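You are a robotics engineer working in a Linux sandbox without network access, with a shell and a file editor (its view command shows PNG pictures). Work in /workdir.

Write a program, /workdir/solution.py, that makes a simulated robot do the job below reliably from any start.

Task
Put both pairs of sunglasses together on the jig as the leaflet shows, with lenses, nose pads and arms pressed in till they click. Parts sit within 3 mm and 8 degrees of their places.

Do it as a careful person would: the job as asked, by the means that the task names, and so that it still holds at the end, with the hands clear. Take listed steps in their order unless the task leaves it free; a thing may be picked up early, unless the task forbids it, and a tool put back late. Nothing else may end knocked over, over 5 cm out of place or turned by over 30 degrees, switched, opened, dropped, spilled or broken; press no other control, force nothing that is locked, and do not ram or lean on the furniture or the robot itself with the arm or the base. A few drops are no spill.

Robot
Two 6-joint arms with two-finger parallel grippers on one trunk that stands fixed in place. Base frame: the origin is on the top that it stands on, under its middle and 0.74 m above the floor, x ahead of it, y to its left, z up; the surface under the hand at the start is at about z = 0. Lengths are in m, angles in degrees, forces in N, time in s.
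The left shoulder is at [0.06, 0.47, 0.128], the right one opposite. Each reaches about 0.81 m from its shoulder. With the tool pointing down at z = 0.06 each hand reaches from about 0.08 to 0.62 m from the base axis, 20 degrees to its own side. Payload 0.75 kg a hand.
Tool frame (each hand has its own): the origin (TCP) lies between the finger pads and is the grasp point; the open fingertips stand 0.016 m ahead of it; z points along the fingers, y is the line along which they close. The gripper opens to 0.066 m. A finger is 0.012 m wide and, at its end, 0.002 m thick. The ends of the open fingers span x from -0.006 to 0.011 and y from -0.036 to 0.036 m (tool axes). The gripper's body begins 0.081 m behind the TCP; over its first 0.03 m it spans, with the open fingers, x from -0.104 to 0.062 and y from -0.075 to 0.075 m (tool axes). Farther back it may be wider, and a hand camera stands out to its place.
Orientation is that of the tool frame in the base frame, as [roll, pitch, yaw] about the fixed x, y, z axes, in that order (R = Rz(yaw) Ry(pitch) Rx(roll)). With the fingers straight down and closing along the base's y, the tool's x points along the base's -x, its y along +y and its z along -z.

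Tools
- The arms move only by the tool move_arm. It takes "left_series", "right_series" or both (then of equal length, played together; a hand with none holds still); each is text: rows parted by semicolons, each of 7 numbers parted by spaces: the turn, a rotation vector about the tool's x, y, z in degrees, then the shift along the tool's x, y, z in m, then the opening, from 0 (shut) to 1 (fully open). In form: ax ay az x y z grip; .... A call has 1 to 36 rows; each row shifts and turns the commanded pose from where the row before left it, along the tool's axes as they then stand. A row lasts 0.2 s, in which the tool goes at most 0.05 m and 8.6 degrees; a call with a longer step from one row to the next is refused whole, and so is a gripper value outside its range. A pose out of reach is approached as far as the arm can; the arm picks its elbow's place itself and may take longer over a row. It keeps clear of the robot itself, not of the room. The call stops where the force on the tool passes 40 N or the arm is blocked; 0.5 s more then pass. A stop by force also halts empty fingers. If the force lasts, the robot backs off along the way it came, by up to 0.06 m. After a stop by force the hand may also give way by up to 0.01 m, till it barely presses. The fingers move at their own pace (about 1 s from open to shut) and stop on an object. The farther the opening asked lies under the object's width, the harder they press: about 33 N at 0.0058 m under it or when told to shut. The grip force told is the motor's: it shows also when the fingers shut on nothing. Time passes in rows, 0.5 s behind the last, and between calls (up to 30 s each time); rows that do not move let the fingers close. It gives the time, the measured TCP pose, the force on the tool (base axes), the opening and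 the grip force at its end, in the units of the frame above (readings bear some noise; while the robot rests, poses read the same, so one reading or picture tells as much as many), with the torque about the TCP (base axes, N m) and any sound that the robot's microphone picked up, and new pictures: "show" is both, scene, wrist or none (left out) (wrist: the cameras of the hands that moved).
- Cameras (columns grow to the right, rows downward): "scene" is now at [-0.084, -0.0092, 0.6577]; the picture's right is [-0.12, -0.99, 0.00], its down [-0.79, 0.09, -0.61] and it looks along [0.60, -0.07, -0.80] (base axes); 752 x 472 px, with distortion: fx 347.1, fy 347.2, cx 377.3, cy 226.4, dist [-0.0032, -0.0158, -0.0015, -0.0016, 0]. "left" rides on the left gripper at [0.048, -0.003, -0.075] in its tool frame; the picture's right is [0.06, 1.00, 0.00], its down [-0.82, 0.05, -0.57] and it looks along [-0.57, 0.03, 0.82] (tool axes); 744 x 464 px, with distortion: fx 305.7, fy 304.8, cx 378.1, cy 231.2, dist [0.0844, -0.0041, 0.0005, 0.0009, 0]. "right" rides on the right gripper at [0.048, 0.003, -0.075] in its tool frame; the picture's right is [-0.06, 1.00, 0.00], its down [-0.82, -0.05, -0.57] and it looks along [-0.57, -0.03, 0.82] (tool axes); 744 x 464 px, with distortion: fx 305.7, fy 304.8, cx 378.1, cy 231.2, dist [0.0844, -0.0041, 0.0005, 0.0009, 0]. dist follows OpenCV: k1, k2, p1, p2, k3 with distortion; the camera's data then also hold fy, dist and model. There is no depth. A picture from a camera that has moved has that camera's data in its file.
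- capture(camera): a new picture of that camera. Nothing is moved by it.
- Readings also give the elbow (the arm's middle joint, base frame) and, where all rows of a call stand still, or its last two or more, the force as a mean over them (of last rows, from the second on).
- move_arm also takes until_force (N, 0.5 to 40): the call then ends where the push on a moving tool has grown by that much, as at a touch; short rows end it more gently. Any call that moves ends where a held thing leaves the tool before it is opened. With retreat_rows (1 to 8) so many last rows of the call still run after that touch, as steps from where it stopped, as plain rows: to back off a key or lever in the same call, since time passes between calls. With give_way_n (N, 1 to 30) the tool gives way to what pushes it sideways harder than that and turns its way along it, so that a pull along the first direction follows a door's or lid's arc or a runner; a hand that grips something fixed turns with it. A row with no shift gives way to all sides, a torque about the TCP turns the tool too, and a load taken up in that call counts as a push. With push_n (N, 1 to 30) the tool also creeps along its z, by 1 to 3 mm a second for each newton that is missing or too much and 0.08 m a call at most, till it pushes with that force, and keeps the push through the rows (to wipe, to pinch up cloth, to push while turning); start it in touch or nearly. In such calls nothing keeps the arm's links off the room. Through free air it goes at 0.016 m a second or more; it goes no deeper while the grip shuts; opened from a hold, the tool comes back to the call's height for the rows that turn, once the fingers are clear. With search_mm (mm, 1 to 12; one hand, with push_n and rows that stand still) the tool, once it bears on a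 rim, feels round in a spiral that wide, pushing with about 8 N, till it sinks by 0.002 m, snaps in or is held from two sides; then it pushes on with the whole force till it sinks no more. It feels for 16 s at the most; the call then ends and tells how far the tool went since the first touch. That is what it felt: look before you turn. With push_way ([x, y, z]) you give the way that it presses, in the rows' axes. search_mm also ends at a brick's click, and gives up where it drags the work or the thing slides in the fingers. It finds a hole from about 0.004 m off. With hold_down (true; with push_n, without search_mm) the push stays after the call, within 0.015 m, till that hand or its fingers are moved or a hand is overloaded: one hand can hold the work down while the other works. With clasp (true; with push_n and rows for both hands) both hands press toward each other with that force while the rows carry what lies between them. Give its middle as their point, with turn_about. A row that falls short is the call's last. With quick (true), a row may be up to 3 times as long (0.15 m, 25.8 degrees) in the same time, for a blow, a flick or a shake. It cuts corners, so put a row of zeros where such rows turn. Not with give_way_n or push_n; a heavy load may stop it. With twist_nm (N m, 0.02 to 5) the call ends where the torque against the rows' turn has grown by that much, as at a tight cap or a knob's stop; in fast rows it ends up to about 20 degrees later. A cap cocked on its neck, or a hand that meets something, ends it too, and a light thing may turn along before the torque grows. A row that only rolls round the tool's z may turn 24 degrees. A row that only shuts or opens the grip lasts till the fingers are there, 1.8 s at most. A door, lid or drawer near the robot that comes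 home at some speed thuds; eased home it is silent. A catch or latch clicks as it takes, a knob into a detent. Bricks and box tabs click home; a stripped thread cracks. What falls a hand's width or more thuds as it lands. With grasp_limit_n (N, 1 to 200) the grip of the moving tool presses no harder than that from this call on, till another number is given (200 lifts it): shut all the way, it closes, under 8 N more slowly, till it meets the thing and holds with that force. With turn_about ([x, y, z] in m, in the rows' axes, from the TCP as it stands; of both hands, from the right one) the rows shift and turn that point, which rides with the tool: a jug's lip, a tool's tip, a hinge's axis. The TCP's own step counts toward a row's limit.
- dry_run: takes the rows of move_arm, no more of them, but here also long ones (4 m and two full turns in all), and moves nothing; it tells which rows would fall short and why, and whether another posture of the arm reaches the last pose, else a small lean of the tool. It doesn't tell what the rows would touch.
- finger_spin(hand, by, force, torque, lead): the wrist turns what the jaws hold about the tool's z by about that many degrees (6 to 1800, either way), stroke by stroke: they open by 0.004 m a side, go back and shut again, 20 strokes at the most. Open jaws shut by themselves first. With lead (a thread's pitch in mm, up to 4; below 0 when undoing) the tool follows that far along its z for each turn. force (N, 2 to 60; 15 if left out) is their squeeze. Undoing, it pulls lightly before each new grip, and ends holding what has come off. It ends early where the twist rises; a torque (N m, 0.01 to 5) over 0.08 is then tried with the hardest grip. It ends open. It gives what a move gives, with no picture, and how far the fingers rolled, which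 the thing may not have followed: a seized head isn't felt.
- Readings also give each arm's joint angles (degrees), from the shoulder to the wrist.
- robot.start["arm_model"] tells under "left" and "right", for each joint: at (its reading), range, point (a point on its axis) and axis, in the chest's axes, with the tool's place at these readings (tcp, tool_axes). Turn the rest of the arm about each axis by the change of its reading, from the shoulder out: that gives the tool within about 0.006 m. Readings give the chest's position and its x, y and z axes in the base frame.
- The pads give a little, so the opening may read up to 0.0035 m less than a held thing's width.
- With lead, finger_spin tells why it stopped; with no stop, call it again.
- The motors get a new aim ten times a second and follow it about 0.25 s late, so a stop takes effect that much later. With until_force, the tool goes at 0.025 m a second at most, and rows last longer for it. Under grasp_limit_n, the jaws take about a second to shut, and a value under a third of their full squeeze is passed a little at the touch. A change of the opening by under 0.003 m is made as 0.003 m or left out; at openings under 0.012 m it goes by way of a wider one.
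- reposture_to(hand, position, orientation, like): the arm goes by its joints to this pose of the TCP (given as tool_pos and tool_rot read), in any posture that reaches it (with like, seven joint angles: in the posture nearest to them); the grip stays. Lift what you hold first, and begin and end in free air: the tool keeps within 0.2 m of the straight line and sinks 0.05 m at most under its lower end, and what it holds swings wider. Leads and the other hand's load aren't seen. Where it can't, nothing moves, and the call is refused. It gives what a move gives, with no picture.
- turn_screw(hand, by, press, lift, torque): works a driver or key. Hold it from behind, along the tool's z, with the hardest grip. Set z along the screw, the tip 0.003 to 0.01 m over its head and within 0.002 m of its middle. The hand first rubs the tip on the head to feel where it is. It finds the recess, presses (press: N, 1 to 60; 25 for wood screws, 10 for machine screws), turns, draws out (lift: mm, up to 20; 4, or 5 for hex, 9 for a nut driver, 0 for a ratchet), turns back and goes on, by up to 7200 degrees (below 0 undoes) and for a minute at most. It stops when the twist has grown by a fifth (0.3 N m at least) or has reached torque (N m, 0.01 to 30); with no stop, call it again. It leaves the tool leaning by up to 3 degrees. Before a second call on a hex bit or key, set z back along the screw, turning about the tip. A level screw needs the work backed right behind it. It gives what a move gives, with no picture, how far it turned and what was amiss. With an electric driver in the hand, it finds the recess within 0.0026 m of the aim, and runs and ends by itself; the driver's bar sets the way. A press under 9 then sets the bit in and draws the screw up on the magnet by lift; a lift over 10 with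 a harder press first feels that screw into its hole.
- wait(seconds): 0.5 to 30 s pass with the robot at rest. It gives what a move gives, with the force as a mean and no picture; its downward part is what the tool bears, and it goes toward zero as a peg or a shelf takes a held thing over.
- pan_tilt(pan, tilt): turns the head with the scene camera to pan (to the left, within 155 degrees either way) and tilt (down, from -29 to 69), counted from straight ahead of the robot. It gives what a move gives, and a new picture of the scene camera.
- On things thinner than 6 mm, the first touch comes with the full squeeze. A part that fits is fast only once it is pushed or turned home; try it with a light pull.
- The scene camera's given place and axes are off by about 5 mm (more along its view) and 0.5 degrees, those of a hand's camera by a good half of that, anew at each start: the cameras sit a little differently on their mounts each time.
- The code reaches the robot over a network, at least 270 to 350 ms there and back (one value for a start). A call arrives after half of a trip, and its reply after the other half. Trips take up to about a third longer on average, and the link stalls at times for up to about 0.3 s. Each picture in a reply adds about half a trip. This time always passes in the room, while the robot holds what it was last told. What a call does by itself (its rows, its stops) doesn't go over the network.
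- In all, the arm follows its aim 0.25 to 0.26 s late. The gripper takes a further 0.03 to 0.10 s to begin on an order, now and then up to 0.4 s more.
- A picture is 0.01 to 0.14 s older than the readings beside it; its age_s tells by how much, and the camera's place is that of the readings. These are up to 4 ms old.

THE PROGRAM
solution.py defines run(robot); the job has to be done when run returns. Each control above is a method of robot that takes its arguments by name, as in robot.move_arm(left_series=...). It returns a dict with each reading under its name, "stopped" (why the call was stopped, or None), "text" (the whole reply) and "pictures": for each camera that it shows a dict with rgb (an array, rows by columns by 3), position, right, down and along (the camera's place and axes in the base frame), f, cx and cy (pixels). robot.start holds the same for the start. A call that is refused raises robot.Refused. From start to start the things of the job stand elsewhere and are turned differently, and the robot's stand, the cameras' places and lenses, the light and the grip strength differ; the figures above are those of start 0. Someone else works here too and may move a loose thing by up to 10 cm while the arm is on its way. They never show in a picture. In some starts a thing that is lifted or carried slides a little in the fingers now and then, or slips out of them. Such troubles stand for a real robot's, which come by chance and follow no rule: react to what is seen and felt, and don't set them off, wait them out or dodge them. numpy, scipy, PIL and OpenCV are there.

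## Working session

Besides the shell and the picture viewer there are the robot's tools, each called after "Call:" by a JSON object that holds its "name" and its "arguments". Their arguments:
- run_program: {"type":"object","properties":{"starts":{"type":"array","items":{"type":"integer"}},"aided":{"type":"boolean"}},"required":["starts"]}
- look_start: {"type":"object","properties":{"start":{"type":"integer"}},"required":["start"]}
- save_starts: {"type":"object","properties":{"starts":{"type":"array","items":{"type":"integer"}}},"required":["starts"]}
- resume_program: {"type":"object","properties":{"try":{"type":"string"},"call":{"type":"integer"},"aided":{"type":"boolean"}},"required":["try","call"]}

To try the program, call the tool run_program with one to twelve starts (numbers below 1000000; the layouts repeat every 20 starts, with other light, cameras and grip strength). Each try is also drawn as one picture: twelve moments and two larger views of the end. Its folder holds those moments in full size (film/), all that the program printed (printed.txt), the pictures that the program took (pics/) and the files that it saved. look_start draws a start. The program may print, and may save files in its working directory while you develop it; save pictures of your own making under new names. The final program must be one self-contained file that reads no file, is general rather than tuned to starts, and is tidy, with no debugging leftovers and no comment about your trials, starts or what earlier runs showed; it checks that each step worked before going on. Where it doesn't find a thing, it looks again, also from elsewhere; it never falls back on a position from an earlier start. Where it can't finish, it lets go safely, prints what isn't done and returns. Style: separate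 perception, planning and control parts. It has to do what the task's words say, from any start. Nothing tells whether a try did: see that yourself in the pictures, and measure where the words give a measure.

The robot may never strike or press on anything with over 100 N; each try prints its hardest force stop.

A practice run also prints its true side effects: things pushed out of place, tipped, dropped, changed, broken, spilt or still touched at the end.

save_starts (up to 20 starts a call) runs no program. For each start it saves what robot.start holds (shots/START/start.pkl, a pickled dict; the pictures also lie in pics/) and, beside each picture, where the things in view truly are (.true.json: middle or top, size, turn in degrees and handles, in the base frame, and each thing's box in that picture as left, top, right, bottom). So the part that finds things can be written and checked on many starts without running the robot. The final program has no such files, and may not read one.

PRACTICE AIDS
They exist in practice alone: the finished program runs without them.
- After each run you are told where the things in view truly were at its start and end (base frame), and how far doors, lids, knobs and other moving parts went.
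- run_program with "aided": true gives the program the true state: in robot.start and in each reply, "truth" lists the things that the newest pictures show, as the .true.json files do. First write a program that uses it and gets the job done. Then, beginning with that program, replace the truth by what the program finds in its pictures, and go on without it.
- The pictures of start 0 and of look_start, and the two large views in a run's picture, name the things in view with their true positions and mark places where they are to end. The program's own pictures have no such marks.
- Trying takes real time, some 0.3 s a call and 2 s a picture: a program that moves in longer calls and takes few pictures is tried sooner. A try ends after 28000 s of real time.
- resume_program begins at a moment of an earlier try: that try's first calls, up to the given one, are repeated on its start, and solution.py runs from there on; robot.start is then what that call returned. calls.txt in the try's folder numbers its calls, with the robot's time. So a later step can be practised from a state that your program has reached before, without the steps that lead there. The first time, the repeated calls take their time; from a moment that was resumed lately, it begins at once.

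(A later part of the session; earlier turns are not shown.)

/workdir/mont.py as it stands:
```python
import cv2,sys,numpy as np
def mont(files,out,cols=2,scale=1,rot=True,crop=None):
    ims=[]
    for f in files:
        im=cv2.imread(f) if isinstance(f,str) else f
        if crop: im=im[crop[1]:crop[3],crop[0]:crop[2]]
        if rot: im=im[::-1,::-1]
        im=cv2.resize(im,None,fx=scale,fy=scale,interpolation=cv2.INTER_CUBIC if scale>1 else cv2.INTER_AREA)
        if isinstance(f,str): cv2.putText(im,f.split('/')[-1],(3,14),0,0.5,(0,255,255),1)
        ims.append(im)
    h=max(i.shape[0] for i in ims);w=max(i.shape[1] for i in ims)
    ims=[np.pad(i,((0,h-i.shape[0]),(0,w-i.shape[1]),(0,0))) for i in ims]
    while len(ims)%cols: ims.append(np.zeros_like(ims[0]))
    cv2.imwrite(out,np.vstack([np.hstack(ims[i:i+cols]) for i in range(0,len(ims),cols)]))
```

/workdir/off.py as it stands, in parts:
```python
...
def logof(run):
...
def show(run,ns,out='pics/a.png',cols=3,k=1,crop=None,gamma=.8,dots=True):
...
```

```bash
cd /workdir && cat src/f_job.py
```

```text
# ======================================================================================================
# The job
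# ======================================================================================================

GOOD = 0.6            # the share of a shape's edges that must be found for it to count as seen
PUSHES = (4, 8, 12, 16, 20, 24, 28, 32)
ATTEMPTS = 6


def parking(hand):
    return tips_at(260, np.sign(hand.linkage.points[0, 1]) * 440, 230)


def get_ready(hand):
    """Parks the hand clear of the work, and measures where its camera sits."""
    hand.grip = FULL_OPENING
    hand.move(parking(hand), pace=40)
    tries = []
    for pitch in (0, 25, -25):
        hand.move(parking(hand) @ turn(y=-pitch))
        tries.append(camera_mount(hand.picture(), hand.pose, hand.opening))
        if tries[-1][1] > 0.8:
            break
    hand.mount = max(tries, key=lambda found: found[1])[0]
    say('mount', hand.side, six(hand.mount), [t[1] for t in tries])  #dev


def survey(picture, shape, middle, reach):
    """Where a level thing stands on the table, as the scene camera sees it."""
    guesses = scan(picture, shape, middle, reach, np.arange(-60, 61, 4))
    return best_of([refine(picture, shape, guess, [8, 8, 2, 0.3, 0.3, 4], (4, 3, 2, 2)) for guess in guesses])


def lens_hue(picture, board, pair):
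    """The hue of the lenses on a board."""
    spots = np.vstack([part.on_board + [x, y, LENS_HEIGHT] for part in pair.parts if part.kind is LENS
                       for x, y in rectangle(0, 0, 11, 11)[:4]])
    colour = np.median(picture.colours(picture.pixels(apply(inv(picture.pose) @ board, spots))[None])[0], axis=0)
    return cv2.cvtColor(np.float32([[colour]]), cv2.COLOR_RGB2HSV)[0, 0, 0]


def scene_picture(robot):
    return Picture(robot.capture(camera="scene")["pictures"]["scene"])


class Lost(Trouble):
    """The board or the jig is not where it was last seen."""


class Fitter:
    """One hand putting one pair together. Board and jig are kept as this hand's camera last saw them."""

    def __init__(self, hand, pair, pairs, board, jig):
        self.hand, self.pair, self.pairs = hand, pair, pairs
        self.board, self.jig = board, jig
        self.bearings = False               # whether this hand has seen both since the scene camera did
        self.front = shift(*pair.nest)      # the front's pose on the jig
        self.part = None                    # the part in work
        self.gripped = self.held = None     # its pose in the tool frame, as gripped and as last seen
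        self.laid = pose()                  # the turn that a round part is laid with
        self.clicks = 0                     # the clicks heard before this part

    # -- looking ---------------------------------------------------------------------------------------

    def picture(self):
        """A picture from the hand, in which a held part is measured anew and then left out."""
        picture = self.hand.picture()
        if self.part and self.part.state == "held":
            self.measure_held(picture)
            for body in self.part.kind.shape.hulls():
                picture.blind(apply(inv(self.hand.mount) @ self.held, body))
        return picture

    def holds(self):
        return abs(self.hand.opening + 1 - self.part.kind.width) < 2.5

    def measure_held(self, picture):
        kind, tool = self.part.kind, self.hand.pose
        if not self.holds():
            raise Trouble(f"the {kind.name} is not between the fingers")
        fit, slid = in_fingers(picture, kind.shape, tool, self.gripped, kind.play)
        if slid.share > GOOD and slid.share > fit.share + 0.08 and slid.count > fit.count + 4:
            say('   SLID', fit.share, fit.count, slid.share, slid.count, six(inv(self.gripped) @ inv(tool) @ slid.pose))  #dev
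            fit, self.gripped = slid, inv(tool) @ slid.pose
        note('held', picture, kind.shape, fit, tool @ self.gripped, self.hand)  #dev
        if fit.share > GOOD:
            self.held = inv(tool) @ fit.pose

    def find(self, picture, shape, guess, doubt, name):
        """The pose of the board or the jig, which should lie within doubt mm of the guess."""
        if doubt <= 3:
            fit, least = refine(picture, shape, guess, [2, 2, 2, 0.5, 0.5, 0.5]), GOOD - 0.15
        else:
            fit, least = locate(picture, shape, guess, doubt), GOOD
        if fit.share < least + 0.05 and doubt < 30:
            fit = best_of([fit, locate(picture, shape, guess, min(3 * doubt, 30))])
        note(name, picture, shape, fit, guess, self.hand)  #dev
        if fit.share < least or fit.count < 40:
            raise Lost(f"the {name} is not where it was")
        return fit.pose

    def see_source(self, doubt):
        """Looks at the part that is to be picked up, and gives its pose."""
        picture, part = self.picture(), self.part
        if part.state == "loose":
            fit = locate(picture, part.kind.shape, part.lies, doubt)
            note('loose', picture, part.kind.shape, fit, part.lies, self.hand)  #dev
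            part.lies = fit.pose if fit.share > GOOD else None
        else:
            self.board = self.find(picture, self.pair.board(), self.board, doubt, "board")
            shape = Shape().add(part.kind.shape).behind(board_shape(), -part.on_board)
            spread = [2, 2, 0.2, 0.2, 0.2, 2] if part.kind in (FRONT, LENS) else [0.3, 0.3, 0.1, 0.3, 0.5, 1]
            fit = refine(picture, shape, self.board @ shift(*part.on_board), spread)
            note('part', picture, shape, fit, self.board @ shift(*part.on_board), self.hand)  #dev
        if fit.share <= GOOD:
            raise Trouble(f"the {part.kind.name} is not where it was")
        return fit.pose

    def place(self):
        """The pose that the part is to have."""
        return self.jig @ self.front @ shift(*self.part.on_front)

    def see_target(self, doubt):
        """Looks at the jig and at the front on it."""
        picture = self.picture()
        self.jig = self.find(picture, loaded_jig(self.pairs), self.jig, doubt, "jig")
        if self.part.kind is not FRONT:
            fit = refine(picture, self.pair.glasses(), self.jig @ self.front, [0.4, 0.4, 0.15, 0.1, 0.1, 0.3], (3, 2, 2))
            note('front', picture, self.pair.glasses(), fit, self.jig @ shift(*self.pair.nest), self.hand)  #dev
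            if fit.share > GOOD:
                self.front = inv(self.jig) @ fit.pose
        if self.part.kind is ARM and doubt <= 3:
            fit = refine(picture, socket_shape(), self.place(), [0.3, 0.3, 0.15, 0.02, 0.02, 0.05], (3, 2, 2))
            note('socket', picture, socket_shape(), fit, self.place(), self.hand)  #dev
            if fit.share > GOOD:
                self.front = inv(self.jig) @ fit.pose @ shift(*-self.part.on_front)
        return picture

    def see_laid(self):
        """Looks at the part that was let go of, and gives its pose relative to its place."""
        picture, kind = self.see_target(5), self.part.kind
        fit = locate(picture, kind.shape, self.place() @ shift(z=1), 3)
        if fit.share < GOOD + 0.1:
            fit = best_of([fit, locate(picture, kind.shape, self.place() @ shift(z=3), 10)])
        note('placed', picture, kind.shape, fit, self.place(), self.hand)  #dev
        if fit.share < GOOD:
            self.part.state, self.part.lies = "loose", None
            raise Trouble(f"the {kind.name} is not at its place")
        return inv(self.place()) @ fit.pose

    def get_bearings(self):
        """A first look at the board and at the jig, from well above."""
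        self.travel(self.jig @ tips_at(-40, self.pair.nest[1], 130))
        self.jig = self.find(self.picture(), loaded_jig(self.pairs), self.jig, 30, "jig")
        if self.pair.those("on board"):
            self.travel(self.board @ tips_at(-50, 0, 190))
            self.board = self.find(self.picture(), self.pair.board(), self.board, 30, "board")
        self.bearings = True

    def look_round(self):
        """Finds the board and the jig anew with the scene camera."""
        self.travel(parking(self.hand))
        picture = scene_picture(self.hand.robot)
        jig = survey(picture, loaded_jig(self.pairs), (*self.jig[:2, 3], 0), (140, 140))
        board = survey(picture, self.pair.board(), (*self.board[:2, 3], 0), (140, 140))
        say('   round', jig.share, six(jig.pose), board.share, six(board.pose))  #dev
        self.jig, self.board, self.bearings = jig.pose, board.pose, False

    # -- moving ----------------------------------------------------------------------------------------

    def obstacles(self):
        return standing_arms(self.pair, self.board, self.pairs, self.jig, self.part)

    def travel(self, goal):
        holding = self.part and self.part.state == "held"
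        boxes = hand_boxes(self.part.kind.width if holding else self.hand.grip)
        if holding:
            points = apply(self.held, np.vstack(self.part.kind.shape.hulls()))
            boxes = np.vstack([boxes, np.c_[points.min(0), points.max(0)].ravel()])
        self.hand.move(*plan_way(self.hand.pose, goal, boxes, self.hand.linkage, self.obstacles()))

    def over(self, height, x=0.0):
        """The tool's pose that has the held part so high over its place."""
        return self.place() @ shift(x, 0, height) @ self.laid @ inv(self.held)

    def held_off(self):
        """The held part's offset from its place."""
        return apply(inv(self.place()) @ self.hand.pose, self.held[:3, 3])

    def bring(self, clear):
        """Carries the held part nearly to its place, with two looks on the way in."""
        hand, arm = self.hand, self.part.kind is ARM
        self.travel(self.over(clear + 22, -50) if arm else backed(self.over(clear), VIEW - 15))
        self.see_target(15)
        hand.move(self.over(clear + 10, -15) if arm else backed(self.over(clear), 18))
        self.see_target(6)
        hand.move(self.over(clear + 4), pace=8)
        hand.settle(self.over(clear), self.held[:3, 3], 1.0, (0.5, 3), rounds=5)

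    def hover(self, clear, across, x=0.0):
        """Steers the held part till a picture shows it just over its place."""
        for tolerance in across + np.array([0.1, 0.15, 0.25, 0.4, 0.6]):
            self.see_target(3)
            aside, height = self.hand.miss(self.over(clear, x), self.held[:3, 3])
            say('   miss', aside, '%.2f' % height)  #dev
            if np.linalg.norm(aside) < tolerance and -0.5 < height < 2.2:
                return
            self.hand.settle(self.over(clear, x), self.held[:3, 3], across, (0, 1.8), rounds=10)

    def lower(self, rim, sunk, across):
        """Lets the held part down till it has sunk past the rim of its socket, or the top of its peg."""
        hand = self.hand
        for x in (0, 0, 0, 0.8, -0.8, 1.5, -1.5):
            self.hover(rim + 1.2, across, x)
            hand.sink(self.held[:3, 3], self.place()[2, 3] + sunk - 0.7)
            say('   off', self.held_off())  #dev
            if self.held_off()[2] < sunk:
                return
            self.see_target(3)
            say('   off seen', self.held_off())  #dev
            if self.held_off()[2] < sunk:
                return
            if self.part.kind is ARM:
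                self.correct_depth(rim - self.held_off()[2])
            hand.settle(self.over(rim + 2), self.held[:3, 3], 1.5, (-0.5, 2.5), rounds=5)
        raise Trouble(f"the {self.part.kind.name} does not find its place")

    def correct_depth(self, rise):
        """Moves the held part's pose along the line of sight, so that it is higher by as much as a touch showed."""
        sight = self.held[:3, 3] - self.hand.mount[:3, 3]
        along = shift(*sight * np.clip(rise, -4, 4) / (self.hand.pose[2, :3] @ sight))
        self.gripped = self.held = along @ self.held

    def let_go(self, back):
        hand = self.hand
        hand.relax()
        self.part.state = "mounted" if self.clicked() else "laid"
        hand.set_grip(self.part.kind.width + LET_GO)
        hand.move(backed(hand.pose, back), pace=8)

    def clicked(self):
        return self.hand.clicks > self.clicks

    def press(self, point, forces=PUSHES):
        """Pushes down harder and harder till it clicks."""
        for force in forces:
            if not self.clicked():
                self.hand.bear(point, -force * UP)
                say('   push', force, apply(inv(self.place()) @ self.hand.pose, point), self.hand.force)  #dev

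    def press_with_fingertips(self, top):
        """Presses a part that lies at its place, in the middle of its top."""
        hand = self.hand
        hand.set_grip(0)
        goal = self.place() @ tips_at(0, 0, top + 1, facing(inv(self.place()) @ hand.pose), 0)
        hand.move(shift(z=4) @ goal, pace=10)
        hand.settle(goal, TIPS, 1.2, (0.3, 4), rounds=8)
        hand.sink(TIPS, self.place()[2, 3] + top - 1)
        self.press(TIPS)
        if self.clicked():
            self.part.state = "mounted"
        hand.relax()
        hand.move(backed(hand.pose, 30), pace=10)

    # -- the steps -------------------------------------------------------------------------------------

    def pick(self):
        hand, part, kind = self.hand, self.part, self.part.kind
        if part.state == "loose" and part.lies is None:
            raise Trouble(f"the {kind.name} is lost")
        where = part.lies if part.state == "loose" else self.board @ shift(*part.on_board)
        grasp, taken, self.laid = plan_grasp(part, where, self.place(), hand.linkage, self.obstacles())
        grasp = taken @ grasp
        hand.grip = max(kind.opening, 40)
        self.travel(backed(where @ grasp, VIEW))
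        hand.move(backed(self.see_source(15) @ grasp, 24))
        where = self.see_source(6)
        hand.grip = kind.opening
        hand.move(backed(where @ grasp, 3), pace=8)
        hand.settle(where @ grasp, TIPS, 1.2, (-0.3, 1.8), rounds=4)
        where = self.see_source(3)
        hand.settle(where @ grasp, TIPS, 0.6, (-0.5, 0.7))
        hand.relax(hold=3)
        self.gripped = self.held = pinched(inv(hand.pose) @ where @ taken, kind)
        p0 = hand.pose  #dev
        hand.set_grip(0)
        say('   grip', hand.opening, six(inv(where @ grasp) @ p0), six(inv(p0) @ hand.pose))  #dev
        if not self.holds():
            raise Trouble(f"the fingers missed the {kind.name}")
        part.state = "held"
        lifted = shift(z=42 if kind is ARM else 14) @ hand.pose
        hand.move(lifted, pace=5)
        self.picture()
        self.gripped = self.held
        hand.move(backed(lifted, 10 if kind is ARM else 45), pace=15)

    def lay(self):
        """Takes the held part to its place, presses it in if it can be pressed so, and lets go."""
        hand, kind = self.hand, self.part.kind
        self.clicks = hand.clicks
        if kind is FRONT:
            self.bring(2.5)
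            self.hover(2.5, 0.4)
            hand.sink(self.held[:3, 3], self.place()[2, 3])
            self.let_go(40)
        elif kind is LENS:
            tips = [tip + [0, side * LENS_RADIUS, 0] for tip in (TIP_FAR, TIP_NEAR) for side in (-1, 1)]
            clear = RIM_HEIGHT - LEDGE + 0.5 - np.clip(apply(inv(self.held), tips)[:, 2].min(), -4, 0)
            self.bring(clear)
            self.hover(clear, 0.45)
            self.let_go(25)
        elif kind is PAD:
            self.bring(6)
            self.lower(4.8, 2.8, 0.4)
            self.press(self.held[:3, 3], PUSHES[:6])
            self.let_go(25)
        else:
            self.bring(TENON + 1.2)
            self.lower(TENON, 4, 0.35)
            self.press(self.held[:3, 3])
            self.let_go(50)

    def finish(self):
        """Checks the part that was laid, and presses it home."""
        part, off = self.part, self.see_laid()
        aside, height = np.linalg.norm(off[:2, 3]), off[2, 3]
        if part.kind is FRONT and aside < 1.6 and apply(off, rectangle3(RIM_RADIUS, RIM_Y + RIM_RADIUS))[:, 2].max() < 1.4:
            self.front, part.state = shift(*self.pair.nest) @ shift(*off[:2, 3]) @ turn(z=heading(off)), "mounted"
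        elif part.kind is LENS and aside < 2.2 and tilt(off) < 5:
            self.press_with_fingertips(LENS_HEIGHT + 1.5)
        elif part.kind is PAD and aside < 1.5 and height < 4 and tilt(off) < 8:
            self.press_with_fingertips(PAD_HEIGHT + height)
        else:
            part.state, part.lies = "loose", self.place() @ off

    def recover(self):
        """Gets the hand into free air after a mishap, with the part if it still has it."""
        hand, part = self.hand, self.part
        hand.relax()
        if part.state == "held" and not self.holds():
            part.state, part.lies = "loose", None
        if part.state != "held":
            hand.set_grip(min(max(hand.opening + LET_GO, part.kind.opening), FULL_OPENING))
        hand.move(shift(z=40) @ hand.pose if part.state == "held" else backed(hand.pose, 50), pace=10)
        hand.renew_aim()

    def fit(self, part):
        """Takes a part, step by step, from wherever it is to its place."""
        self.part = part
        say('==', self.pair.name, part.kind.name, part.on_front, self.hand.reply['time_s'])  #dev
        steps = {"on board": self.pick, "loose": self.pick, "held": self.lay, "laid": self.finish}
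        last = None
        for _ in range(3 * ATTEMPTS):
            try:
                if isinstance(last, Trouble):
                    self.recover()
                if isinstance(last, Lost):
                    self.look_round()
                if part.state == "mounted":
                    return
                if not self.bearings:
                    self.get_bearings()
                last = steps[part.state]()
                say('   ->', part.state, self.hand.reply['time_s'])  #dev
            except Trouble as trouble:
                print(f"{self.pair.name} {part.kind.name}: {trouble}")
                last = trouble
                if part.state == "loose" and part.lies is None:  #dev
                    self.recover(); self.picture(); scene_picture(self.hand.robot); raise  #dev
        raise Trouble(f"the {part.kind.name} could not be fitted")

    def build(self):
        for part in self.pair.parts:
            self.fit(part)
        self.part = None
        self.travel(parking(self.hand))


def pinched(held, kind):
    """A part's pose in the tool frame once the fingers have centred it and turned it square to their pads."""
    if kind in (PAD, ARM):
        held = shift(*TIPS) @ turn(*np.degrees(np.cross(held[:3, 1], [0, np.sign(held[1, 1]), 0]))) @ shift(*-TIPS) @ held
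    middle = apply(held, [0, np.sign(apply(inv(held), TIPS)[1]) * RIM_Y * (kind is FRONT), 0])
    return shift(y=-middle[1]) @ held


def rectangle3(half_x, half_y):
    return [(half_x, 0, 0), (-half_x, 0, 0), (0, half_y, 0), (0, -half_y, 0)]


def run(robot):
    hands = [Hand(robot, "left"), Hand(robot, "right")]
    pairs = [Pair("tortoiseshell", 130, 1), Pair("coral", 220, -1)]
    for hand in hands:
        get_ready(hand)
    picture = scene_picture(robot)
    jig = survey(picture, jig_shape(), (300, 0, 0), (220, 250))
    boards = [survey(picture, pairs[0].board(), (300, y, 0), (230, 280)) for y in (330, -330)]
    say([(round(f.share, 2), six(f.pose)) for f in (jig, *boards)], [lens_hue(picture, b.pose, pairs[0]) for b in boards])  #dev
    try:
        for pair, hand, board in zip(pairs, hands, boards):
            Fitter(hand, pair, pairs, board.pose, jig.pose).build()
    except Trouble as trouble:
        print("Not done:", trouble)
```

```bash
cd /workdir && cat src/devrun.py off.py rep.py; ls runs | tail -5; ls runs/033_start1 runs/033_start1/film; wc runs/033_start1/printed.txt
```

```text
import pickle
np.set_printoptions(precision=2,suppress=True,linewidth=170)
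say=print
def extra(h):
    keys=('stops so far','stopped in','time_s','left_','right_','chest','head','left j','right j')
    return [l for l in h.reply['text'].split('\n') if not l.startswith(keys)]
LOG=[]
def note(name,pic,shape,fit,guess,hand):
    n=getattr(pic,'n',None)
    if n is None: n=pic.n=note.n=getattr(note,'n',0)+1
    say('  %3d %-6s %.2f %3d'%(n,name,fit.share,fit.count),six(inv(guess)@fit.pose))
    LOG.append(dict(n=n,name=name,shape=dict(shape.__dict__),pose=fit.pose,guess=guess,cam=pic.pose,blinds=list(pic.blinds),side=hand.side,tool=hand.pose,opening=hand.opening,time=hand.reply['time_s'],key=int(pic.rgb[::7,::7].astype(int).sum()),truth=hand.reply.get('truth')))
    with open('log.pkl','ab') as f: pickle.dump(LOG[-1],f)
def trace(h):
    if hasattr(h,'aim'):
        with open('trace.pkl','ab') as f: pickle.dump(dict(t=h.reply['time_s'],side=h.side,aim=h.aim,pose=h.pose,joints=h.joints,force=h.force,moment=h.reply[h.side+'_moment'],rest=h.rest.copy(),lead=h.lead_now(),strain=h.strain(),opening=h.opening),f)
def truth(r,name):
    return [(t.get('name'),np.round(1000*np.array(t.get('middle',t.get('centre',t.get('top',[0,0,0])))),1)) for t in r.get('truth',[]) if name in t.get('name','')]
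def restore(robot,run,n,index,held=False,rest=None):
    import glob
    L=[]
    with open(glob.glob(f'/workdir/runs/{run}*')[0]+'/log.pkl','rb') as f:
        while 1:
            try: L.append(pickle.load(f))
            except EOFError: break
    L=[e for e in L if e['n']<=n];side=L[-1]['side']
    last=lambda name:[e for e in L if e['name']==name and e['side']==side][-1]
    h=Hand(robot,side);h.mount=inv(L[-1]['tool'])@L[-1]['cam']
    pairs=[Pair("tortoiseshell",130,1),Pair("coral",220,-1)];parts=pairs[0].parts+pairs[1].parts
    for p in parts[:index]: p.state='mounted'
    F=Fitter(h,pairs[index//6],pairs,last('board')['pose'],last('jig')['pose']);F.part=parts[index]
    if index%6: F.front=inv(F.jig)@last('front')['pose']
    if held: e=last('held');F.held=F.gripped=inv(e['tool'])@e['pose'];F.part.state='held';h.grip=0
    if rest is not None: h.rest[1:3]=rest
    F.bearings=True;h.renew_aim()
    return F
VERBOSE=0
for _f in ['a_geometry','b_shapes','c_perception','dev']: exec(open(f'/workdir/src/{_f}.py').read())
import time,glob,sys,os
from mont import mont
def pk(f):
    d,w=pickle.load(open(f,'rb'));p=Picture.__new__(Picture);p.__dict__.update(d)
    p.smooth=cv2.GaussianBlur(p.rgb.astype(np.float32),(0,0),0.7);p.size=np.array(p.rgb.shape[1::-1]);p.directions=edge_directions(p.smooth)
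    return p,w
def logof(run):
    d=glob.glob(f'/workdir/runs/{run}*')[0];L=[]
    with open(d+'/log.pkl','rb') as f:
        while 1:
            try: L.append(pickle.load(f))
            except EOFError: break
    kf=d+'/keys.pkl'
    if not os.path.exists(kf): pickle.dump({int(cv2.imread(f)[::7,::7].astype(int).sum()):f for f in glob.glob(d+'/pics/*.png')},open(kf,'wb'))
    K=pickle.load(open(kf,'rb'))
    for e in L: e['file']=K.get(e['key']);s=Shape();s.__dict__.update(e['shape']);e['shape']=s
    return L
def picof(e):
    p=load(e['file']);p.pose=e['cam'];p.blinds=list(e['blinds']);return p
def show(run,ns,out='pics/a.png',cols=3,k=1,crop=None,gamma=.8,dots=True):
    L=logof(run);ims=[]
    for n in ns:
        es=[e for e in L if e['n']==n];p=picof(es[0]);im=cv2.resize((255*(p.rgb[...,::-1]/255.)**gamma).astype(np.uint8),None,fx=k,fy=k,interpolation=cv2.INTER_CUBIC)
        for e in es*dots:
            p.blinds=e['blinds'];c=inv(p.pose)@e['pose'];P,T=visible(p,e['shape'],c)
            col={'board':(0,255,0),'jig':(0,255,0),'held':(0,255,255),'placed':(255,0,255)}.get(e['name'],(255,255,0))
            for u in p.pixels(apply(c,P)): cv2.circle(im,tuple(int(v) for v in np.round(((u+.5)*k-.5)*16)),10,col,-1,cv2.LINE_AA,4)
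        im=im[::-1,::-1]
        if crop: im=im[int(crop[1]*k):int(crop[3]*k),int(crop[0]*k):int(crop[2]*k)]
        im=np.ascontiguousarray(im);cv2.putText(im,str(n),(3,16),0,.6,(0,255,255),2);ims.append(im)
    mont(ims,out,cols,1,False)

def traceof(run):
    d=glob.glob(f'/workdir/runs/{run}*')[0];L=[]
    with open(d+'/trace.pkl','rb') as f:
        while 1:
            try: L.append(pickle.load(f))
            except EOFError: break
    return L
import sys,glob,re
# brief report of runs
for r in sys.argv[1:]:
    for d in sorted(glob.glob(f'runs/{r}*')):
        T=open(d+'/printed.txt').read().split('\n');out=[];cur=None
        for l in T:
            if l.startswith('=='): w=l.split();cur=[w[1][0]+'-'+w[2]+'@'+w[-1]];out.append(cur)
            elif cur is None: continue
            elif l.startswith('   off ') and 'seen' not in l: cur.append('o'+re.sub(r'\s+',' ',l[7:]))
            elif l.startswith('   push'): last=l.split()[1]
            elif l.startswith('!!'): cur.append('snap' if l.endswith("None ['heard: snap']") else l[:150])
            elif l.startswith('   ->') and 'held' not in l: cur.append(l.split()[1])
            elif 'SLID' in l or l[:1].isalpha() or 'Trace' in l or 'round' in l: cur.append('<'+l.strip()[:130]+'>')
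        print(d);[print('  ',' '.join(c)) for c in out]
029_start0
030_start0
031_start0
032_start0
033_start1
runs/033_start1:
calls.txt
film
film.png
log.pkl
pics
printed.txt
solution.py
trace.pkl

runs/033_start1/film:
00_0s.png
01_48s.png
02_86s.png
03_142s.png
04_210s.png
05_331s.png
06_459s.png
07_673s.png
08_787s.png
09_973s.png
10_1137s.png
11_1400s.png
  578  5379 30815 runs/033_start1/printed.txt
```

```bash
cd /workdir && cut -c1-190 runs/033_start1/printed.txt | sed -n 1,75p
```

```text
mount left [ 42.69  -5.08 -73.05 -28.25 -26.25  83.62] [np.float64(0.975)]
mount right [ 47.93   2.16 -72.22 -26.77 -28.44  90.51] [np.float64(1.0)]
[(np.float64(0.74), array([343.77,  66.36,  -9.43,   0.42,   0.28,   0.27])), (np.float64(0.76), array([238.6 , 340.3 ,  -7.51,   0.65,  -0.17,   0.61])), (np.float64(0.86), array([ 256.98, 
== tortoiseshell front [0. 0. 0.] 3.5
    1 jig    0.84 294 [  4.51 -23.08  11.2   -0.75  -1.94  -2.73]
    2 board  0.87 859 [ 13.63 -21.16   9.56  -0.49  -2.24  -2.26]
   plan [19.2  0.   0.   0. ]
    3 board  0.87 659 [-3.35 -1.57  0.95 -0.18  0.58 -0.57]
    3 part   0.80 271 [-0.04 -0.02 -0.05  0.07  0.02  0.03]
    4 board  0.84 574 [-1.93 -0.52 -0.35 -0.08  0.09 -0.23]
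    4 part   0.82 311 [-0.01 -0.03 -0.1  -0.06 -0.03 -0.01]
   settle 3 7s [-1.11  0.63] 1.46 [0.25 0.63 0.22] [-0.17 -0.28]
    5 board  0.77 490 [-1.76 -0.45  0.35  0.    0.   -0.03]
    5 part   0.83 337 [-0.12 -0.02 -0.1  -0.11  0.01  0.06]
   settle 5 11s [-0.21 -0.36] 0.52 [-0.1   0.49  0.94] [ 0.02 -0.06]
   grip 54.1 [ 0.24  0.2  -0.28 -0.57  0.2   0.9 ] [-0.2   0.01 -0.02 -0.08  0.01 -0.2 ]
    6 held   0.76 307 [-0.07 -0.27 -0.04 -0.14  0.28 -0.37]
   -> held 60.9
   way 4 24
    7 held   0.75 300 [-0.1  -0.05 -0.36 -0.35  0.18 -0.  ]
    7 jig    0.86 262 [-1.18  1.96 -1.06  0.28  0.09 -0.17]
    8 held   0.81 326 [-0.01 -0.01 -0.08 -0.05  0.05 -0.  ]
    8 jig    0.89 224 [-1.17 -0.19 -0.16 -0.13 -0.04 -0.09]
   settle 4 8s [-0.8  -0.21] 0.56 [-0.31  0.6   0.19] [-0.23  0.03]
    9 held   0.87 350 [-0.06  0.06  0.16 -0.07 -0.19  0.06]
    9 jig    0.93 167 [-1.06  0.3   0.08  0.09  0.15 -0.09]
   miss [-1.47 -0.12] 0.72
   settle 7 29s [-0.3  -0.26] 0.31 [0.59 0.13 0.07] [-0.32  0.05]
   10 held   0.87 350 [-0.07  0.07  0.09  0.04 -0.21  0.08]
   10 jig    0.94 172 [ 0.06  0.01 -0.06 -0.04 -0.02  0.05]
   miss [-0.21 -0.33] 0.26
   sink [2.75 0.4  0.4  0.4 ]
   -> laid 120.5
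   11 jig    0.74 412 [ 1.05  0.19  0.18 -0.1  -0.25  0.08]
   11 placed 0.79 314 [ 0.08  0.37  0.04  0.04 -0.18  0.03]
   -> mounted 121.8
== tortoiseshell lens [  0.  -33.5   2.5] 121.8
   plan [  13.45    1.   -105.     90.  ]
   way 2 24
   12 board  0.93 190 [ 6.26  0.93 -2.47 -0.33  0.42  0.01]
   12 part   1.00  80 [ 0.03  0.05 -0.09 -0.    0.   -0.07]
   13 board  0.84 174 [-1.59  0.81  0.07  0.23 -0.13 -0.14]
   13 part   0.99  79 [-0.    0.03 -0.09  0.02  0.01 -0.12]
   settle 1 2s [-0.45 -1.05] 0.99 [-0.31  0.37  0.  ] [-0.32 -0.03]
   14 board  0.87 144 [-1.17 -0.2  -0.17 -0.09  0.21 -0.17]
   14 part   1.00  80 [-0.01  0.05 -0.11  0.08  0.02 -0.08]
   settle 1 5s [-0.44  0.38] 0.47 [-0.49  0.45  0.43] [-0.34  0.07]
   grip 44.2 [-0.82  0.91 -0.46 -0.46  0.49  0.37] [-0.26  0.41 -0.15 -0.1  -0.1  -0.  ]
   15 held   0.98  63 [-0.01 -0.01  0.16 -0.21  0.23 -0.  ]
   -> held 147.8
   16 held   0.89  57 [ 0.07  0.09  0.07 -0.45 -0.65  0.  ]
   16 jig    0.86 271 [ 3.72  0.38  0.72 -0.44 -0.59  0.42]
   16 front  0.87 172 [ 0.02  0.05  0.08  0.02 -0.02 -0.04]
   17 held   0.88  56 [ 0.1   0.06 -0.2   0.56 -1.01  0.  ]
   17 jig    0.82 319 [-0.97  0.37 -0.26  0.06 -0.1  -0.06]
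   17 front  0.83 226 [ 0.03  0.01 -0.03  0.1  -0.04 -0.02]
   settle 1 2s [-0.31  0.91] 1.22 [-0.19  0.6  -0.02] [-0.38 -0.01]
   18 held   0.95  61 [-0.5   0.65  1.93 -1.41  0.16 -0.  ]
   18 jig    0.76 327 [-0.87 -0.26 -0.09  0.3   0.15 -0.08]
   18 front  0.84 264 [ 0.06 -0.03 -0.11  0.2  -0.09  0.07]
   miss [0.21 0.59] 3.00
   settle 9 27s [-0.88  0.66] 2.36 [ 0.33  0.03 -0.15] [-1.05 -0.27]
   19 held   0.92  59 [ 0.1  -0.02  0.01 -0.63 -0.11 -0.  ]
   19 jig    0.74 329 [-0.48  0.04 -0.34 -0.03 -0.04 -0.2 ]
   19 front  0.84 275 [-0.02 -0.   -0.    0.16  0.14 -0.05]
   miss [-2.14  0.42] 0.80
   settle 5 8s [-0.15  0.12] 1.50 [-0.03 -0.46 -0.31] [-0.61 -0.19]
   SLID 0.859375 55 0.96875 62 [ -1.22  -0.04   0.78   0.68 -10.75  -0.04]
   20 held   0.97  62 [ 0.  0. -0.  0. -0.  0.]
   20 jig    0.79 354 [ 0.09  0.02 -0.48  0.15 -0.17  0.07]
   20 front  0.87 288 [ 0.02  0.   -0.06  0.16  0.15 -0.06]
   miss [0.07 1.11] 2.46
   settle 9 20s [-0.71  0.38] 2.91 [ 0.15 -0.02  0.21] [-0.8  -0.07]
   SLID 0.7301587301587301 46 0.90625 58 [ 1.16  0.09 -0.94 -0.75  9.41  0.03]
   21 held   0.91  58 [0. 0. 0. 0. 0. 0.]
```

```bash
cd /workdir && cut -c1-150 runs/033_start1/printed.txt | sed -n 75,100p; echo ...; awk '/== tortoiseshell arm/{c++} c==2' runs/033_start1/printed.txt | awk '/== coral/{exit} {print}' | cut -c1-150
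```

```text
   21 held   0.91  58 [0. 0. 0. 0. 0. 0.]
   21 jig    0.79 340 [ 0.13  0.92 -0.17  0.22 -0.35  0.15]
   21 front  0.87 273 [ 0.02 -0.03 -0.03  0.16  0.12 -0.07]
   miss [-1.04  0.1 ] 2.02
   settle 5 12s [-0.07 -0.31] 1.52 [-0.16  0.   -0.06] [-0.55  0.17]
   22 held   0.94  60 [ 0.07 -0.11  0.    2.12  0.42 -0.  ]
   22 jig    0.82 336 [-0.03 -1.07  0.54 -0.21  0.36 -0.17]
   22 front  0.86 261 [ 0.03 -0.01 -0.1   0.2   0.1  -0.07]
   miss [ 0.12 -1.26] 1.16
   settle 9 26s [-0.28  1.21] 1.22 [ 0.37  0.34 -0.13] [-0.41 -0.02]
   -> laid 267.5
   23 jig    0.72 357 [ 0.21  0.38  0.63 -0.23 -0.53  0.21]
   23 front  0.82 258 [-0.02 -0.04 -0.1   0.26  0.17  0.06]
   23 placed 0.99  79 [ 0.08 -0.23  2.73 -0.69  0.35 -0.06]
   settle 1 2s [-0.04 -0.26] 1.37 [-0.62  0.31  0.32] [-0.48  0.01]
   sink [3.37 1.35 1.05 1.05]
   push 4 [-0.3   0.18  4.47] [-1.79  1.81  5.92]
   push 8 [-0.31  0.31  4.47] [-2.65  2.89  8.07]
   push 12 [-0.21  0.31  4.36] [-1.49  1.73 11.67]
   push 16 [-0.31  0.04  3.96] [-0.86  0.93 16.06]
!! 287.6 None ['heard: snap']
   push 20 [-0.53  0.39  2.95] [-3.89  4.99 18.05]
   -> mounted 290.2
== tortoiseshell lens [ 0.  33.5  2.5] 290.2
   plan [ 13.7   1.  105.  -90. ]
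   way 10 24
...
== tortoiseshell arm [13.05 65.55  3.55] 583.3
   plan [19.2  0.   0.   0. ]
   50 board  0.81 185 [-1.5   3.53 -0.82 -1.07 -1.57 -0.52]
   50 part   0.75  86 [ 0.12  0.04 -0.04 -0.22  0.04  1.6 ]
   51 board  0.77 160 [-2.74  0.46 -0.33  0.11  0.57 -0.35]
   51 part   0.96  97 [ 0.31 -0.13  0.   -0.38  1.31  0.88]
   settle 1 2s [ 0.04 -0.09] 0.80 [ 0.35 -0.11 -0.07] [-0.47  0.14]
   52 board  0.81 157 [-0.54  0.72 -0.2  -0.06  0.34 -0.24]
   52 part   0.97  73 [ 0.11 -0.06  0.01 -0.15  0.77  1.31]
   settle 1 2s [ 0.29 -0.52] 0.03 [ 0.61 -0.22 -0.11] [-0.34  0.1 ]
   grip 4.1000000000000005 [-1.68  1.79 -0.1   0.25 -0.18 -0.78] [ 0.39 -0.4  -0.31  0.06  0.    0.08]
   SLID 0.891566265060241 74 1.0 82 [ 0.13  0.13  1.06 -0.09  0.23  0.05]
   53 held   1.00  82 [ 0.  0.  0. -0.  0.  0.]
   -> held 605.6
   54 held   0.90  75 [-0.    0.14 -0.01  0.24  0.18  0.14]
   54 jig    0.73 457 [-6.51 -0.73 -2.19  0.55 -1.52 -0.23]
   54 front  0.75 408 [ 0.16 -0.04 -0.12 -0.03 -0.04 -0.11]
   SLID 0.8658536585365854 71 0.9659090909090909 85 [-1.56  0.1  -4.88  0.08  3.68 -0.22]
   55 held   0.97  85 [ 0.  0. -0. -0. -0. -0.]
   55 jig    0.81 298 [-0.52  1.31 -0.43  0.15  0.64  0.1 ]
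   55 front  0.83 254 [ 0.15 -0.09 -0.14  0.03  0.03 -0.09]
   settle 2 3s [ 0.22 -0.74] 2.83 [-0.34  0.08  0.14] [-0.3   0.06]
   56 held   0.97  84 [-0.03  0.09  0.05  0.09 -0.19 -0.22]
   56 jig    0.85 124 [-0.15  0.39 -0.24 -0.14  0.37  0.2 ]
   56 front  0.82  84 [ 0.03 -0.   -0.1   0.06  0.07 -0.25]
   56 socket 0.67  16 [-0.02 -0.   -0.01 -0.    0.   -0.  ]
   miss [ 0.03 -0.3 ] 3.81
   settle 1 2s [-0.05 -0.17] 1.10 [-0.8   0.6   0.33] [-0.28  0.01]
   57 held   0.95  84 [-0.05  0.08  0.04  0.08 -0.18 -0.19]
   57 jig    0.82 146 [-0.99  0.03  0.68 -0.23  0.07 -0.26]
   57 front  0.79 107 [-0.08 -0.08 -0.05  0.09  0.1  -0.25]
   57 socket 0.63  17 [-0.09 -0.1  -0.02 -0.   -0.    0.  ]
   miss [-0.49 -0.17] 0.98
   settle 7 17s [-0.21 -0.07] 0.15 [ 0.21  0.02 -0.39] [-0.28 -0.1 ]
   58 held   0.95  84 [-0.02  0.07  0.05  0.07 -0.17 -0.16]
   58 jig    0.83 139 [ 0.24 -0.15 -0.26  0.09 -0.03  0.11]
   58 front  0.82 101 [-0.06  0.   -0.04  0.1   0.14 -0.18]
   58 socket 0.95  19 [-0.07 -0.01 -0.01  0.   -0.   -0.  ]
   miss [-0.15 -0.21] -0.05
   sink [ 4.85  1.31 -0.09]
   off [-0.51  1.15  3.19]
   push 4 [-0.81  1.29  1.88] [-0.48 -0.14  2.74]
   push 8 [-0.81  1.26  0.78] [-1.24  2.37  6.91]
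   push 12 [-0.66  1.14  0.6 ] [-2.49  1.87 12.03]
   push 16 [-0.63  0.98  0.11] [-2.75  3.06 16.11]
   push 20 [-0.51  0.7   0.01] [-3.45  4.52 20.07]
   push 24 [-0.39  0.55 -0.08] [-2.33  2.34 21.77]
   push 28 [-0.29  0.56 -0.08] [-2.25  2.02 24.84]
   push 32 [-0.19  0.48 -0.18] [-2.21  2.36 28.14]
   -> laid 662.6
   59 jig    0.72 334 [ 1.92 -0.46  0.24 -0.05 -0.37  0.02]
   59 front  0.71 285 [ 0.11  0.06  0.03  0.12  0.07 -0.1 ]
   59 placed 0.99 146 [-1.29  0.37 -0.09  1.38  0.64  0.02]
   -> loose 663.8
   plan [19.2  0.   0.   0. ]
   60 loose  0.99 146 [ 3.07  0.44 -1.44 -0.03  0.58 -0.34]
   61 loose  0.97 127 [-1.33  0.69  1.67 -0.08 -0.83  0.17]
   settle 3 8s [0.56 0.12] 1.00 [ 0.26 -0.09  0.34] [-0.29 -0.1 ]
   62 loose  0.99 106 [-2.7   0.08  1.47 -0.01  0.62 -0.36]
   settle 8 28s [-0.07 -0.23] -0.05 [ 0.47 -0.09  0.29] [-0.28 -0.07]
   grip 4.1000000000000005 [-0.08  0.39  0.    0.55  0.04 -0.07] [-0.41  0.23 -0.05 -0.19 -0.09 -0.24]
   63 held   0.98  79 [ 0.65  0.1   0.25 -0.12  0.25 -0.03]
   -> held 718.0
   64 held   0.96  78 [0.02 0.11 0.02 0.17 0.05 0.06]
   64 jig    0.73 516 [ 0.05 -0.7   0.36  0.   -0.1   0.37]
   64 front  0.74 449 [-0.05  0.03  0.08  0.07 -0.07  0.13]
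   65 held   0.98  80 [-0.03  0.19  0.02  0.27  0.06  0.02]
   65 jig    0.75 307 [ 0.24  1.6  -0.96  0.11  0.41 -0.  ]
   65 front  0.78 267 [-0.14  0.06  0.08  0.03 -0.04  0.12]
   settle 2 3s [ 0.33 -0.49] 0.71 [-0.75 -0.21  0.28] [-0.26  0.04]
   66 held   0.98  80 [-0.03  0.27  0.01  0.37  0.07  0.06]
   66 jig    0.78 211 [ 0.27  0.63 -0.56 -0.06  0.04 -0.1 ]
   66 front  0.81 177 [-0.13  0.06  0.1   0.07  0.08  0.19]
   66 socket 0.87  39 [-0.6  -0.05 -0.14  0.   -0.   -0.  ]
   miss [0.18 0.04] 1.83
   sink [6.73 5.36 5.16 5.18]
   off [ 1.86 -0.03  8.48]
   67 held   0.98  79 [-0.03  0.38  0.02  0.51  0.09  0.13]
   67 jig    0.80 218 [-0.79 -0.13  0.91 -0.23  0.65 -0.35]
   67 front  0.83 184 [-0.21  0.05  0.13  0.09  0.17  0.11]
   67 socket 0.75  33 [-0.48 -0.08 -0.1   0.   -0.   -0.  ]
   off seen [ 1.14 -0.21  8.38]
   settle 3 5s [ 0.23 -0.2 ] 1.34 [ 0.17 -0.41 -0.54] [-0.21  0.06]
   68 held   0.99  80 [-0.04  0.03  0.04  0.03 -0.06 -0.07]
   68 jig    0.83 206 [ 0.62  0.95 -0.32  0.37 -0.55  0.5 ]
   68 front  0.81 173 [-0.05 -0.04  0.05  0.14  0.23  0.28]
   68 socket 0.76  22 [-0.35  0.09 -0.06 -0.   -0.    0.  ]
   miss [-0.85  0.85] 1.61
   settle 4 10s [-0.06 -0.2 ] 0.16 [0.52 0.24 0.23] [-0.23 -0.01]
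   69 held   1.00  81 [-0.08  0.03  0.03  0.04 -0.06 -0.07]
   69 jig    0.78 222 [ 0.33 -0.49 -0.61  0.27  0.14  0.24]
   69 front  0.77 183 [-0.04 -0.02  0.05  0.13  0.25  0.39]
   69 socket 0.78  40 [-0.27 -0.15 -0.07 -0.   -0.   -0.  ]
   miss [-0.12 -1.1 ] 0.01
   settle 6 14s [0.22 0.12] 1.14 [ 0.35 -0.19 -0.43] [-0.29  0.2 ]
   70 held   0.99  80 [-0.06  0.06  0.03  0.06 -0.06 -0.04]
   70 jig    0.81 210 [ 0.34  0.65 -0.18  0.23 -0.06  0.32]
   70 front  0.82 172 [-0.03  0.02  0.07  0.08  0.26  0.31]
   70 socket 0.69  20 [-0.22  0.04 -0.05 -0.   -0.   -0.  ]
   miss [-0.09  0.71] 0.91
   settle 6 20s [-0.21  0.11] 0.75 [ 0.6   0.04 -0.34] [-0.24 -0.09]
   71 held   1.00  82 [-0.02  0.06  0.05  0.07 -0.06 -0.09]
   71 jig    0.79 204 [ 0.31 -0.26 -0.26 -0.08  0.02 -0.19]
   71 front  0.84 172 [-0.15  0.06  0.15  0.07  0.29  0.28]
   71 socket 0.71  20 [-0.4   0.19 -0.08 -0.   -0.    0.  ]
   miss [0.28 0.01] 1.42
   sink [ 6.32  2.98  0.25 -2.57]
   off [-1.65 -0.24  0.73]
   push 4 [-1.74 -0.38  0.22] [-0.28  0.11  4.66]
   push 8 [-1.31 -0.53  0.08] [-1.61  1.75  8.92]
!! 802.0 None ['heard: snap']
   push 12 [-1.47 -0.58 -1.13] [-1.77  3.01 12.36]
   -> mounted 806.9
```

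View /workdir/runs/033_start1/film.png

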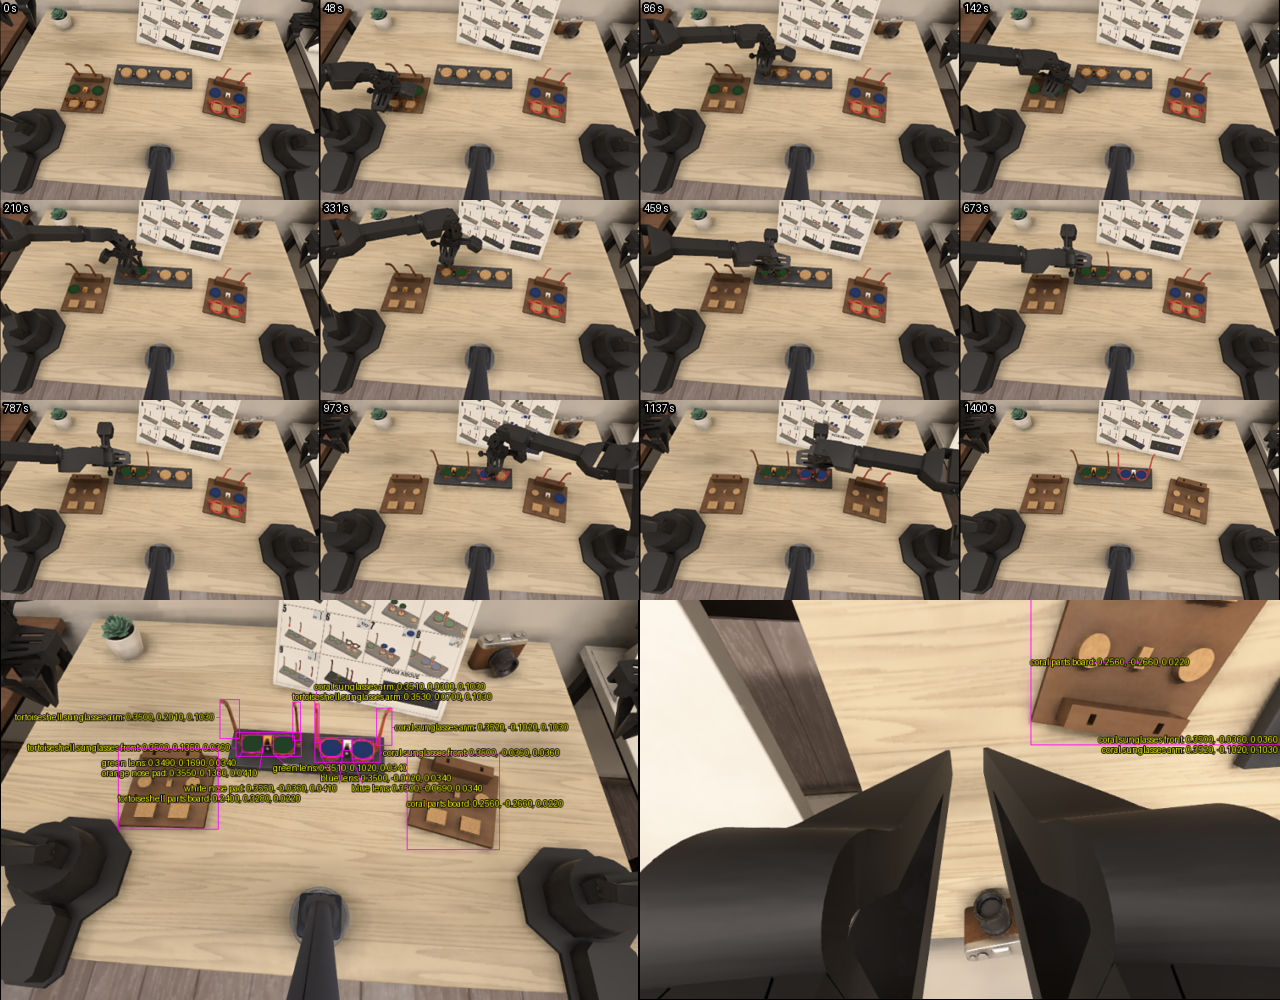

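```bash
cd /workdir && cat > t.py <<'E'
exec(open('off.py').read())
np.set_printoptions(precision=2,suppress=True,linewidth=170)
L=logof('033')
for n in (46,47,48,49,53,54,55,56,57,58,59,63,64,65,66,71):
    es=[e for e in L if e['n']==n]
    tr=es[0]['truth'] or []
    print(n,[e['name'] for e in es])
    if n==55:
        for t in tr: print(t)
E
python t.py | cut -c1-330
```

```text
46 ['held', 'jig', 'front']
47 ['held', 'jig', 'front', 'socket']
48 ['held', 'jig', 'front', 'socket']
49 ['held', 'jig', 'front', 'socket']
53 ['held']
54 ['held', 'jig', 'front']
55 ['held', 'jig', 'front']
{'name': 'tortoiseshell sunglasses front', 'centre': [0.35, 0.135, 0.036], 'size': [0.141, 0.055, 0.011], 'yaw': -91.0, 'tilt': 0, 'foot_top_z': [0.03, 0.041]}
{'name': 'coral sunglasses front', 'centre': [0.206, -0.249, 0.026], 'size': [0.141, 0.055, 0.011], 'yaw': -102.0, 'tilt': 0, 'foot_top_z': [0.02, 0.031]}
{'name': 'green lens', 'centre': [0.35, 0.168, 0.034], 'size': [0.046, 0.046, 0.003], 'yaw': 76.0, 'tilt': 0, 'foot_top_z': [0.033, 0.036]}
{'name': 'green lens', 'centre': [0.349, 0.101, 0.034], 'size': [0.046, 0.046, 0.003], 'yaw': 102.0, 'tilt': 0, 'foot_top_z': [0.033, 0.036]}
{'name': 'orange nose pad', 'centre': [0.355, 0.135, 0.041], 'size': [0.017, 0.021, 0.01], 'yaw': -91.0, 'tilt': 0, 'foot_top_z': [0.036, 0.046]}
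{'name': 'tortoiseshell sunglasses arm', 'centre': [0.333, 0.202, 0.116], 'size': [0.006, 0.033, 0.14], 'yaw': -89.0, 'tilt': 3, 'foot_top_z': [0.045, 0.186]}
{'name': 'tortoiseshell sunglasses arm', 'centre': [0.35, 0.069, 0.103], 'size': [0.006, 0.033, 0.14], 'yaw': -90.0, 'tilt': 0, 'foot_top_z': [0.034, 0.173]}
{'name': 'blue lens', 'centre': [0.278, -0.213, 0.023], 'size': [0.046, 0.046, 0.003], 'yaw': -102.0, 'tilt': 0, 'foot_top_z': [0.022, 0.025]}
{'name': 'blue lens', 'centre': [0.257, -0.311, 0.023], 'size': [0.046, 0.046, 0.003], 'yaw': -102.0, 'tilt': 0, 'foot_top_z': [0.022, 0.025]}
{'name': 'white nose pad', 'centre': [0.267, -0.262, 0.025], 'size': [0.017, 0.021, 0.01], 'yaw': -102.0, 'tilt': 0, 'foot_top_z': [0.02, 0.03]}
{'name': 'coral sunglasses arm', 'centre': [0.318, -0.237, 0.08], 'size': [0.006, 0.033, 0.14], 'yaw': -102.0, 'tilt': 1, 'foot_top_z': [0.009, 0.15]}
{'name': 'coral sunglasses arm', 'centre': [0.303, -0.306, 0.08], 'size': [0.006, 0.033, 0.14], 'yaw': -102.0, 'tilt': 1, 'foot_top_z': [0.009, 0.15]}
{'name': 'sunglasses jig', 'centre': [0.35, 0.05, 0.018], 'size': [0.34, 0.1, 0.035], 'yaw': -90.0, 'tilt': 0, 'foot_top_z': [0.0, 0.035]}
{'name': 'tortoiseshell parts board', 'centre': [0.24, 0.328, 0.022], 'size': [0.17, 0.17, 0.044], 'yaw': -88.0, 'tilt': 0, 'foot_top_z': [0.0, 0.044]}
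{'name': 'coral parts board', 'centre': [0.26, -0.26, 0.022], 'size': [0.17, 0.17, 0.044], 'yaw': -102.0, 'tilt': 0, 'foot_top_z': [0.0, 0.044]}
{'name': 'leaflet', 'centre': [0.604, -0.072, 0.133], 'size': [0.42, 0.193, 0.265], 'yaw': -102.0, 'tilt': 0, 'foot_top_z': [0.0, 0.265]}
56 ['held', 'jig', 'front', 'socket']
57 ['held', 'jig', 'front', 'socket']
58 ['held', 'jig', 'front', 'socket']
59 ['jig', 'front', 'placed']
63 ['held']
64 ['held', 'jig', 'front']
65 ['held', 'jig', 'front']
66 ['held', 'jig', 'front', 'socket']
71 ['held', 'jig', 'front', 'socket']
```

```bash
cd /workdir && python - <<'E'
exec(open('off.py').read())
show('033',[53,54,55,58],cols=2,k=1)
E
```

```text
(no output)
```

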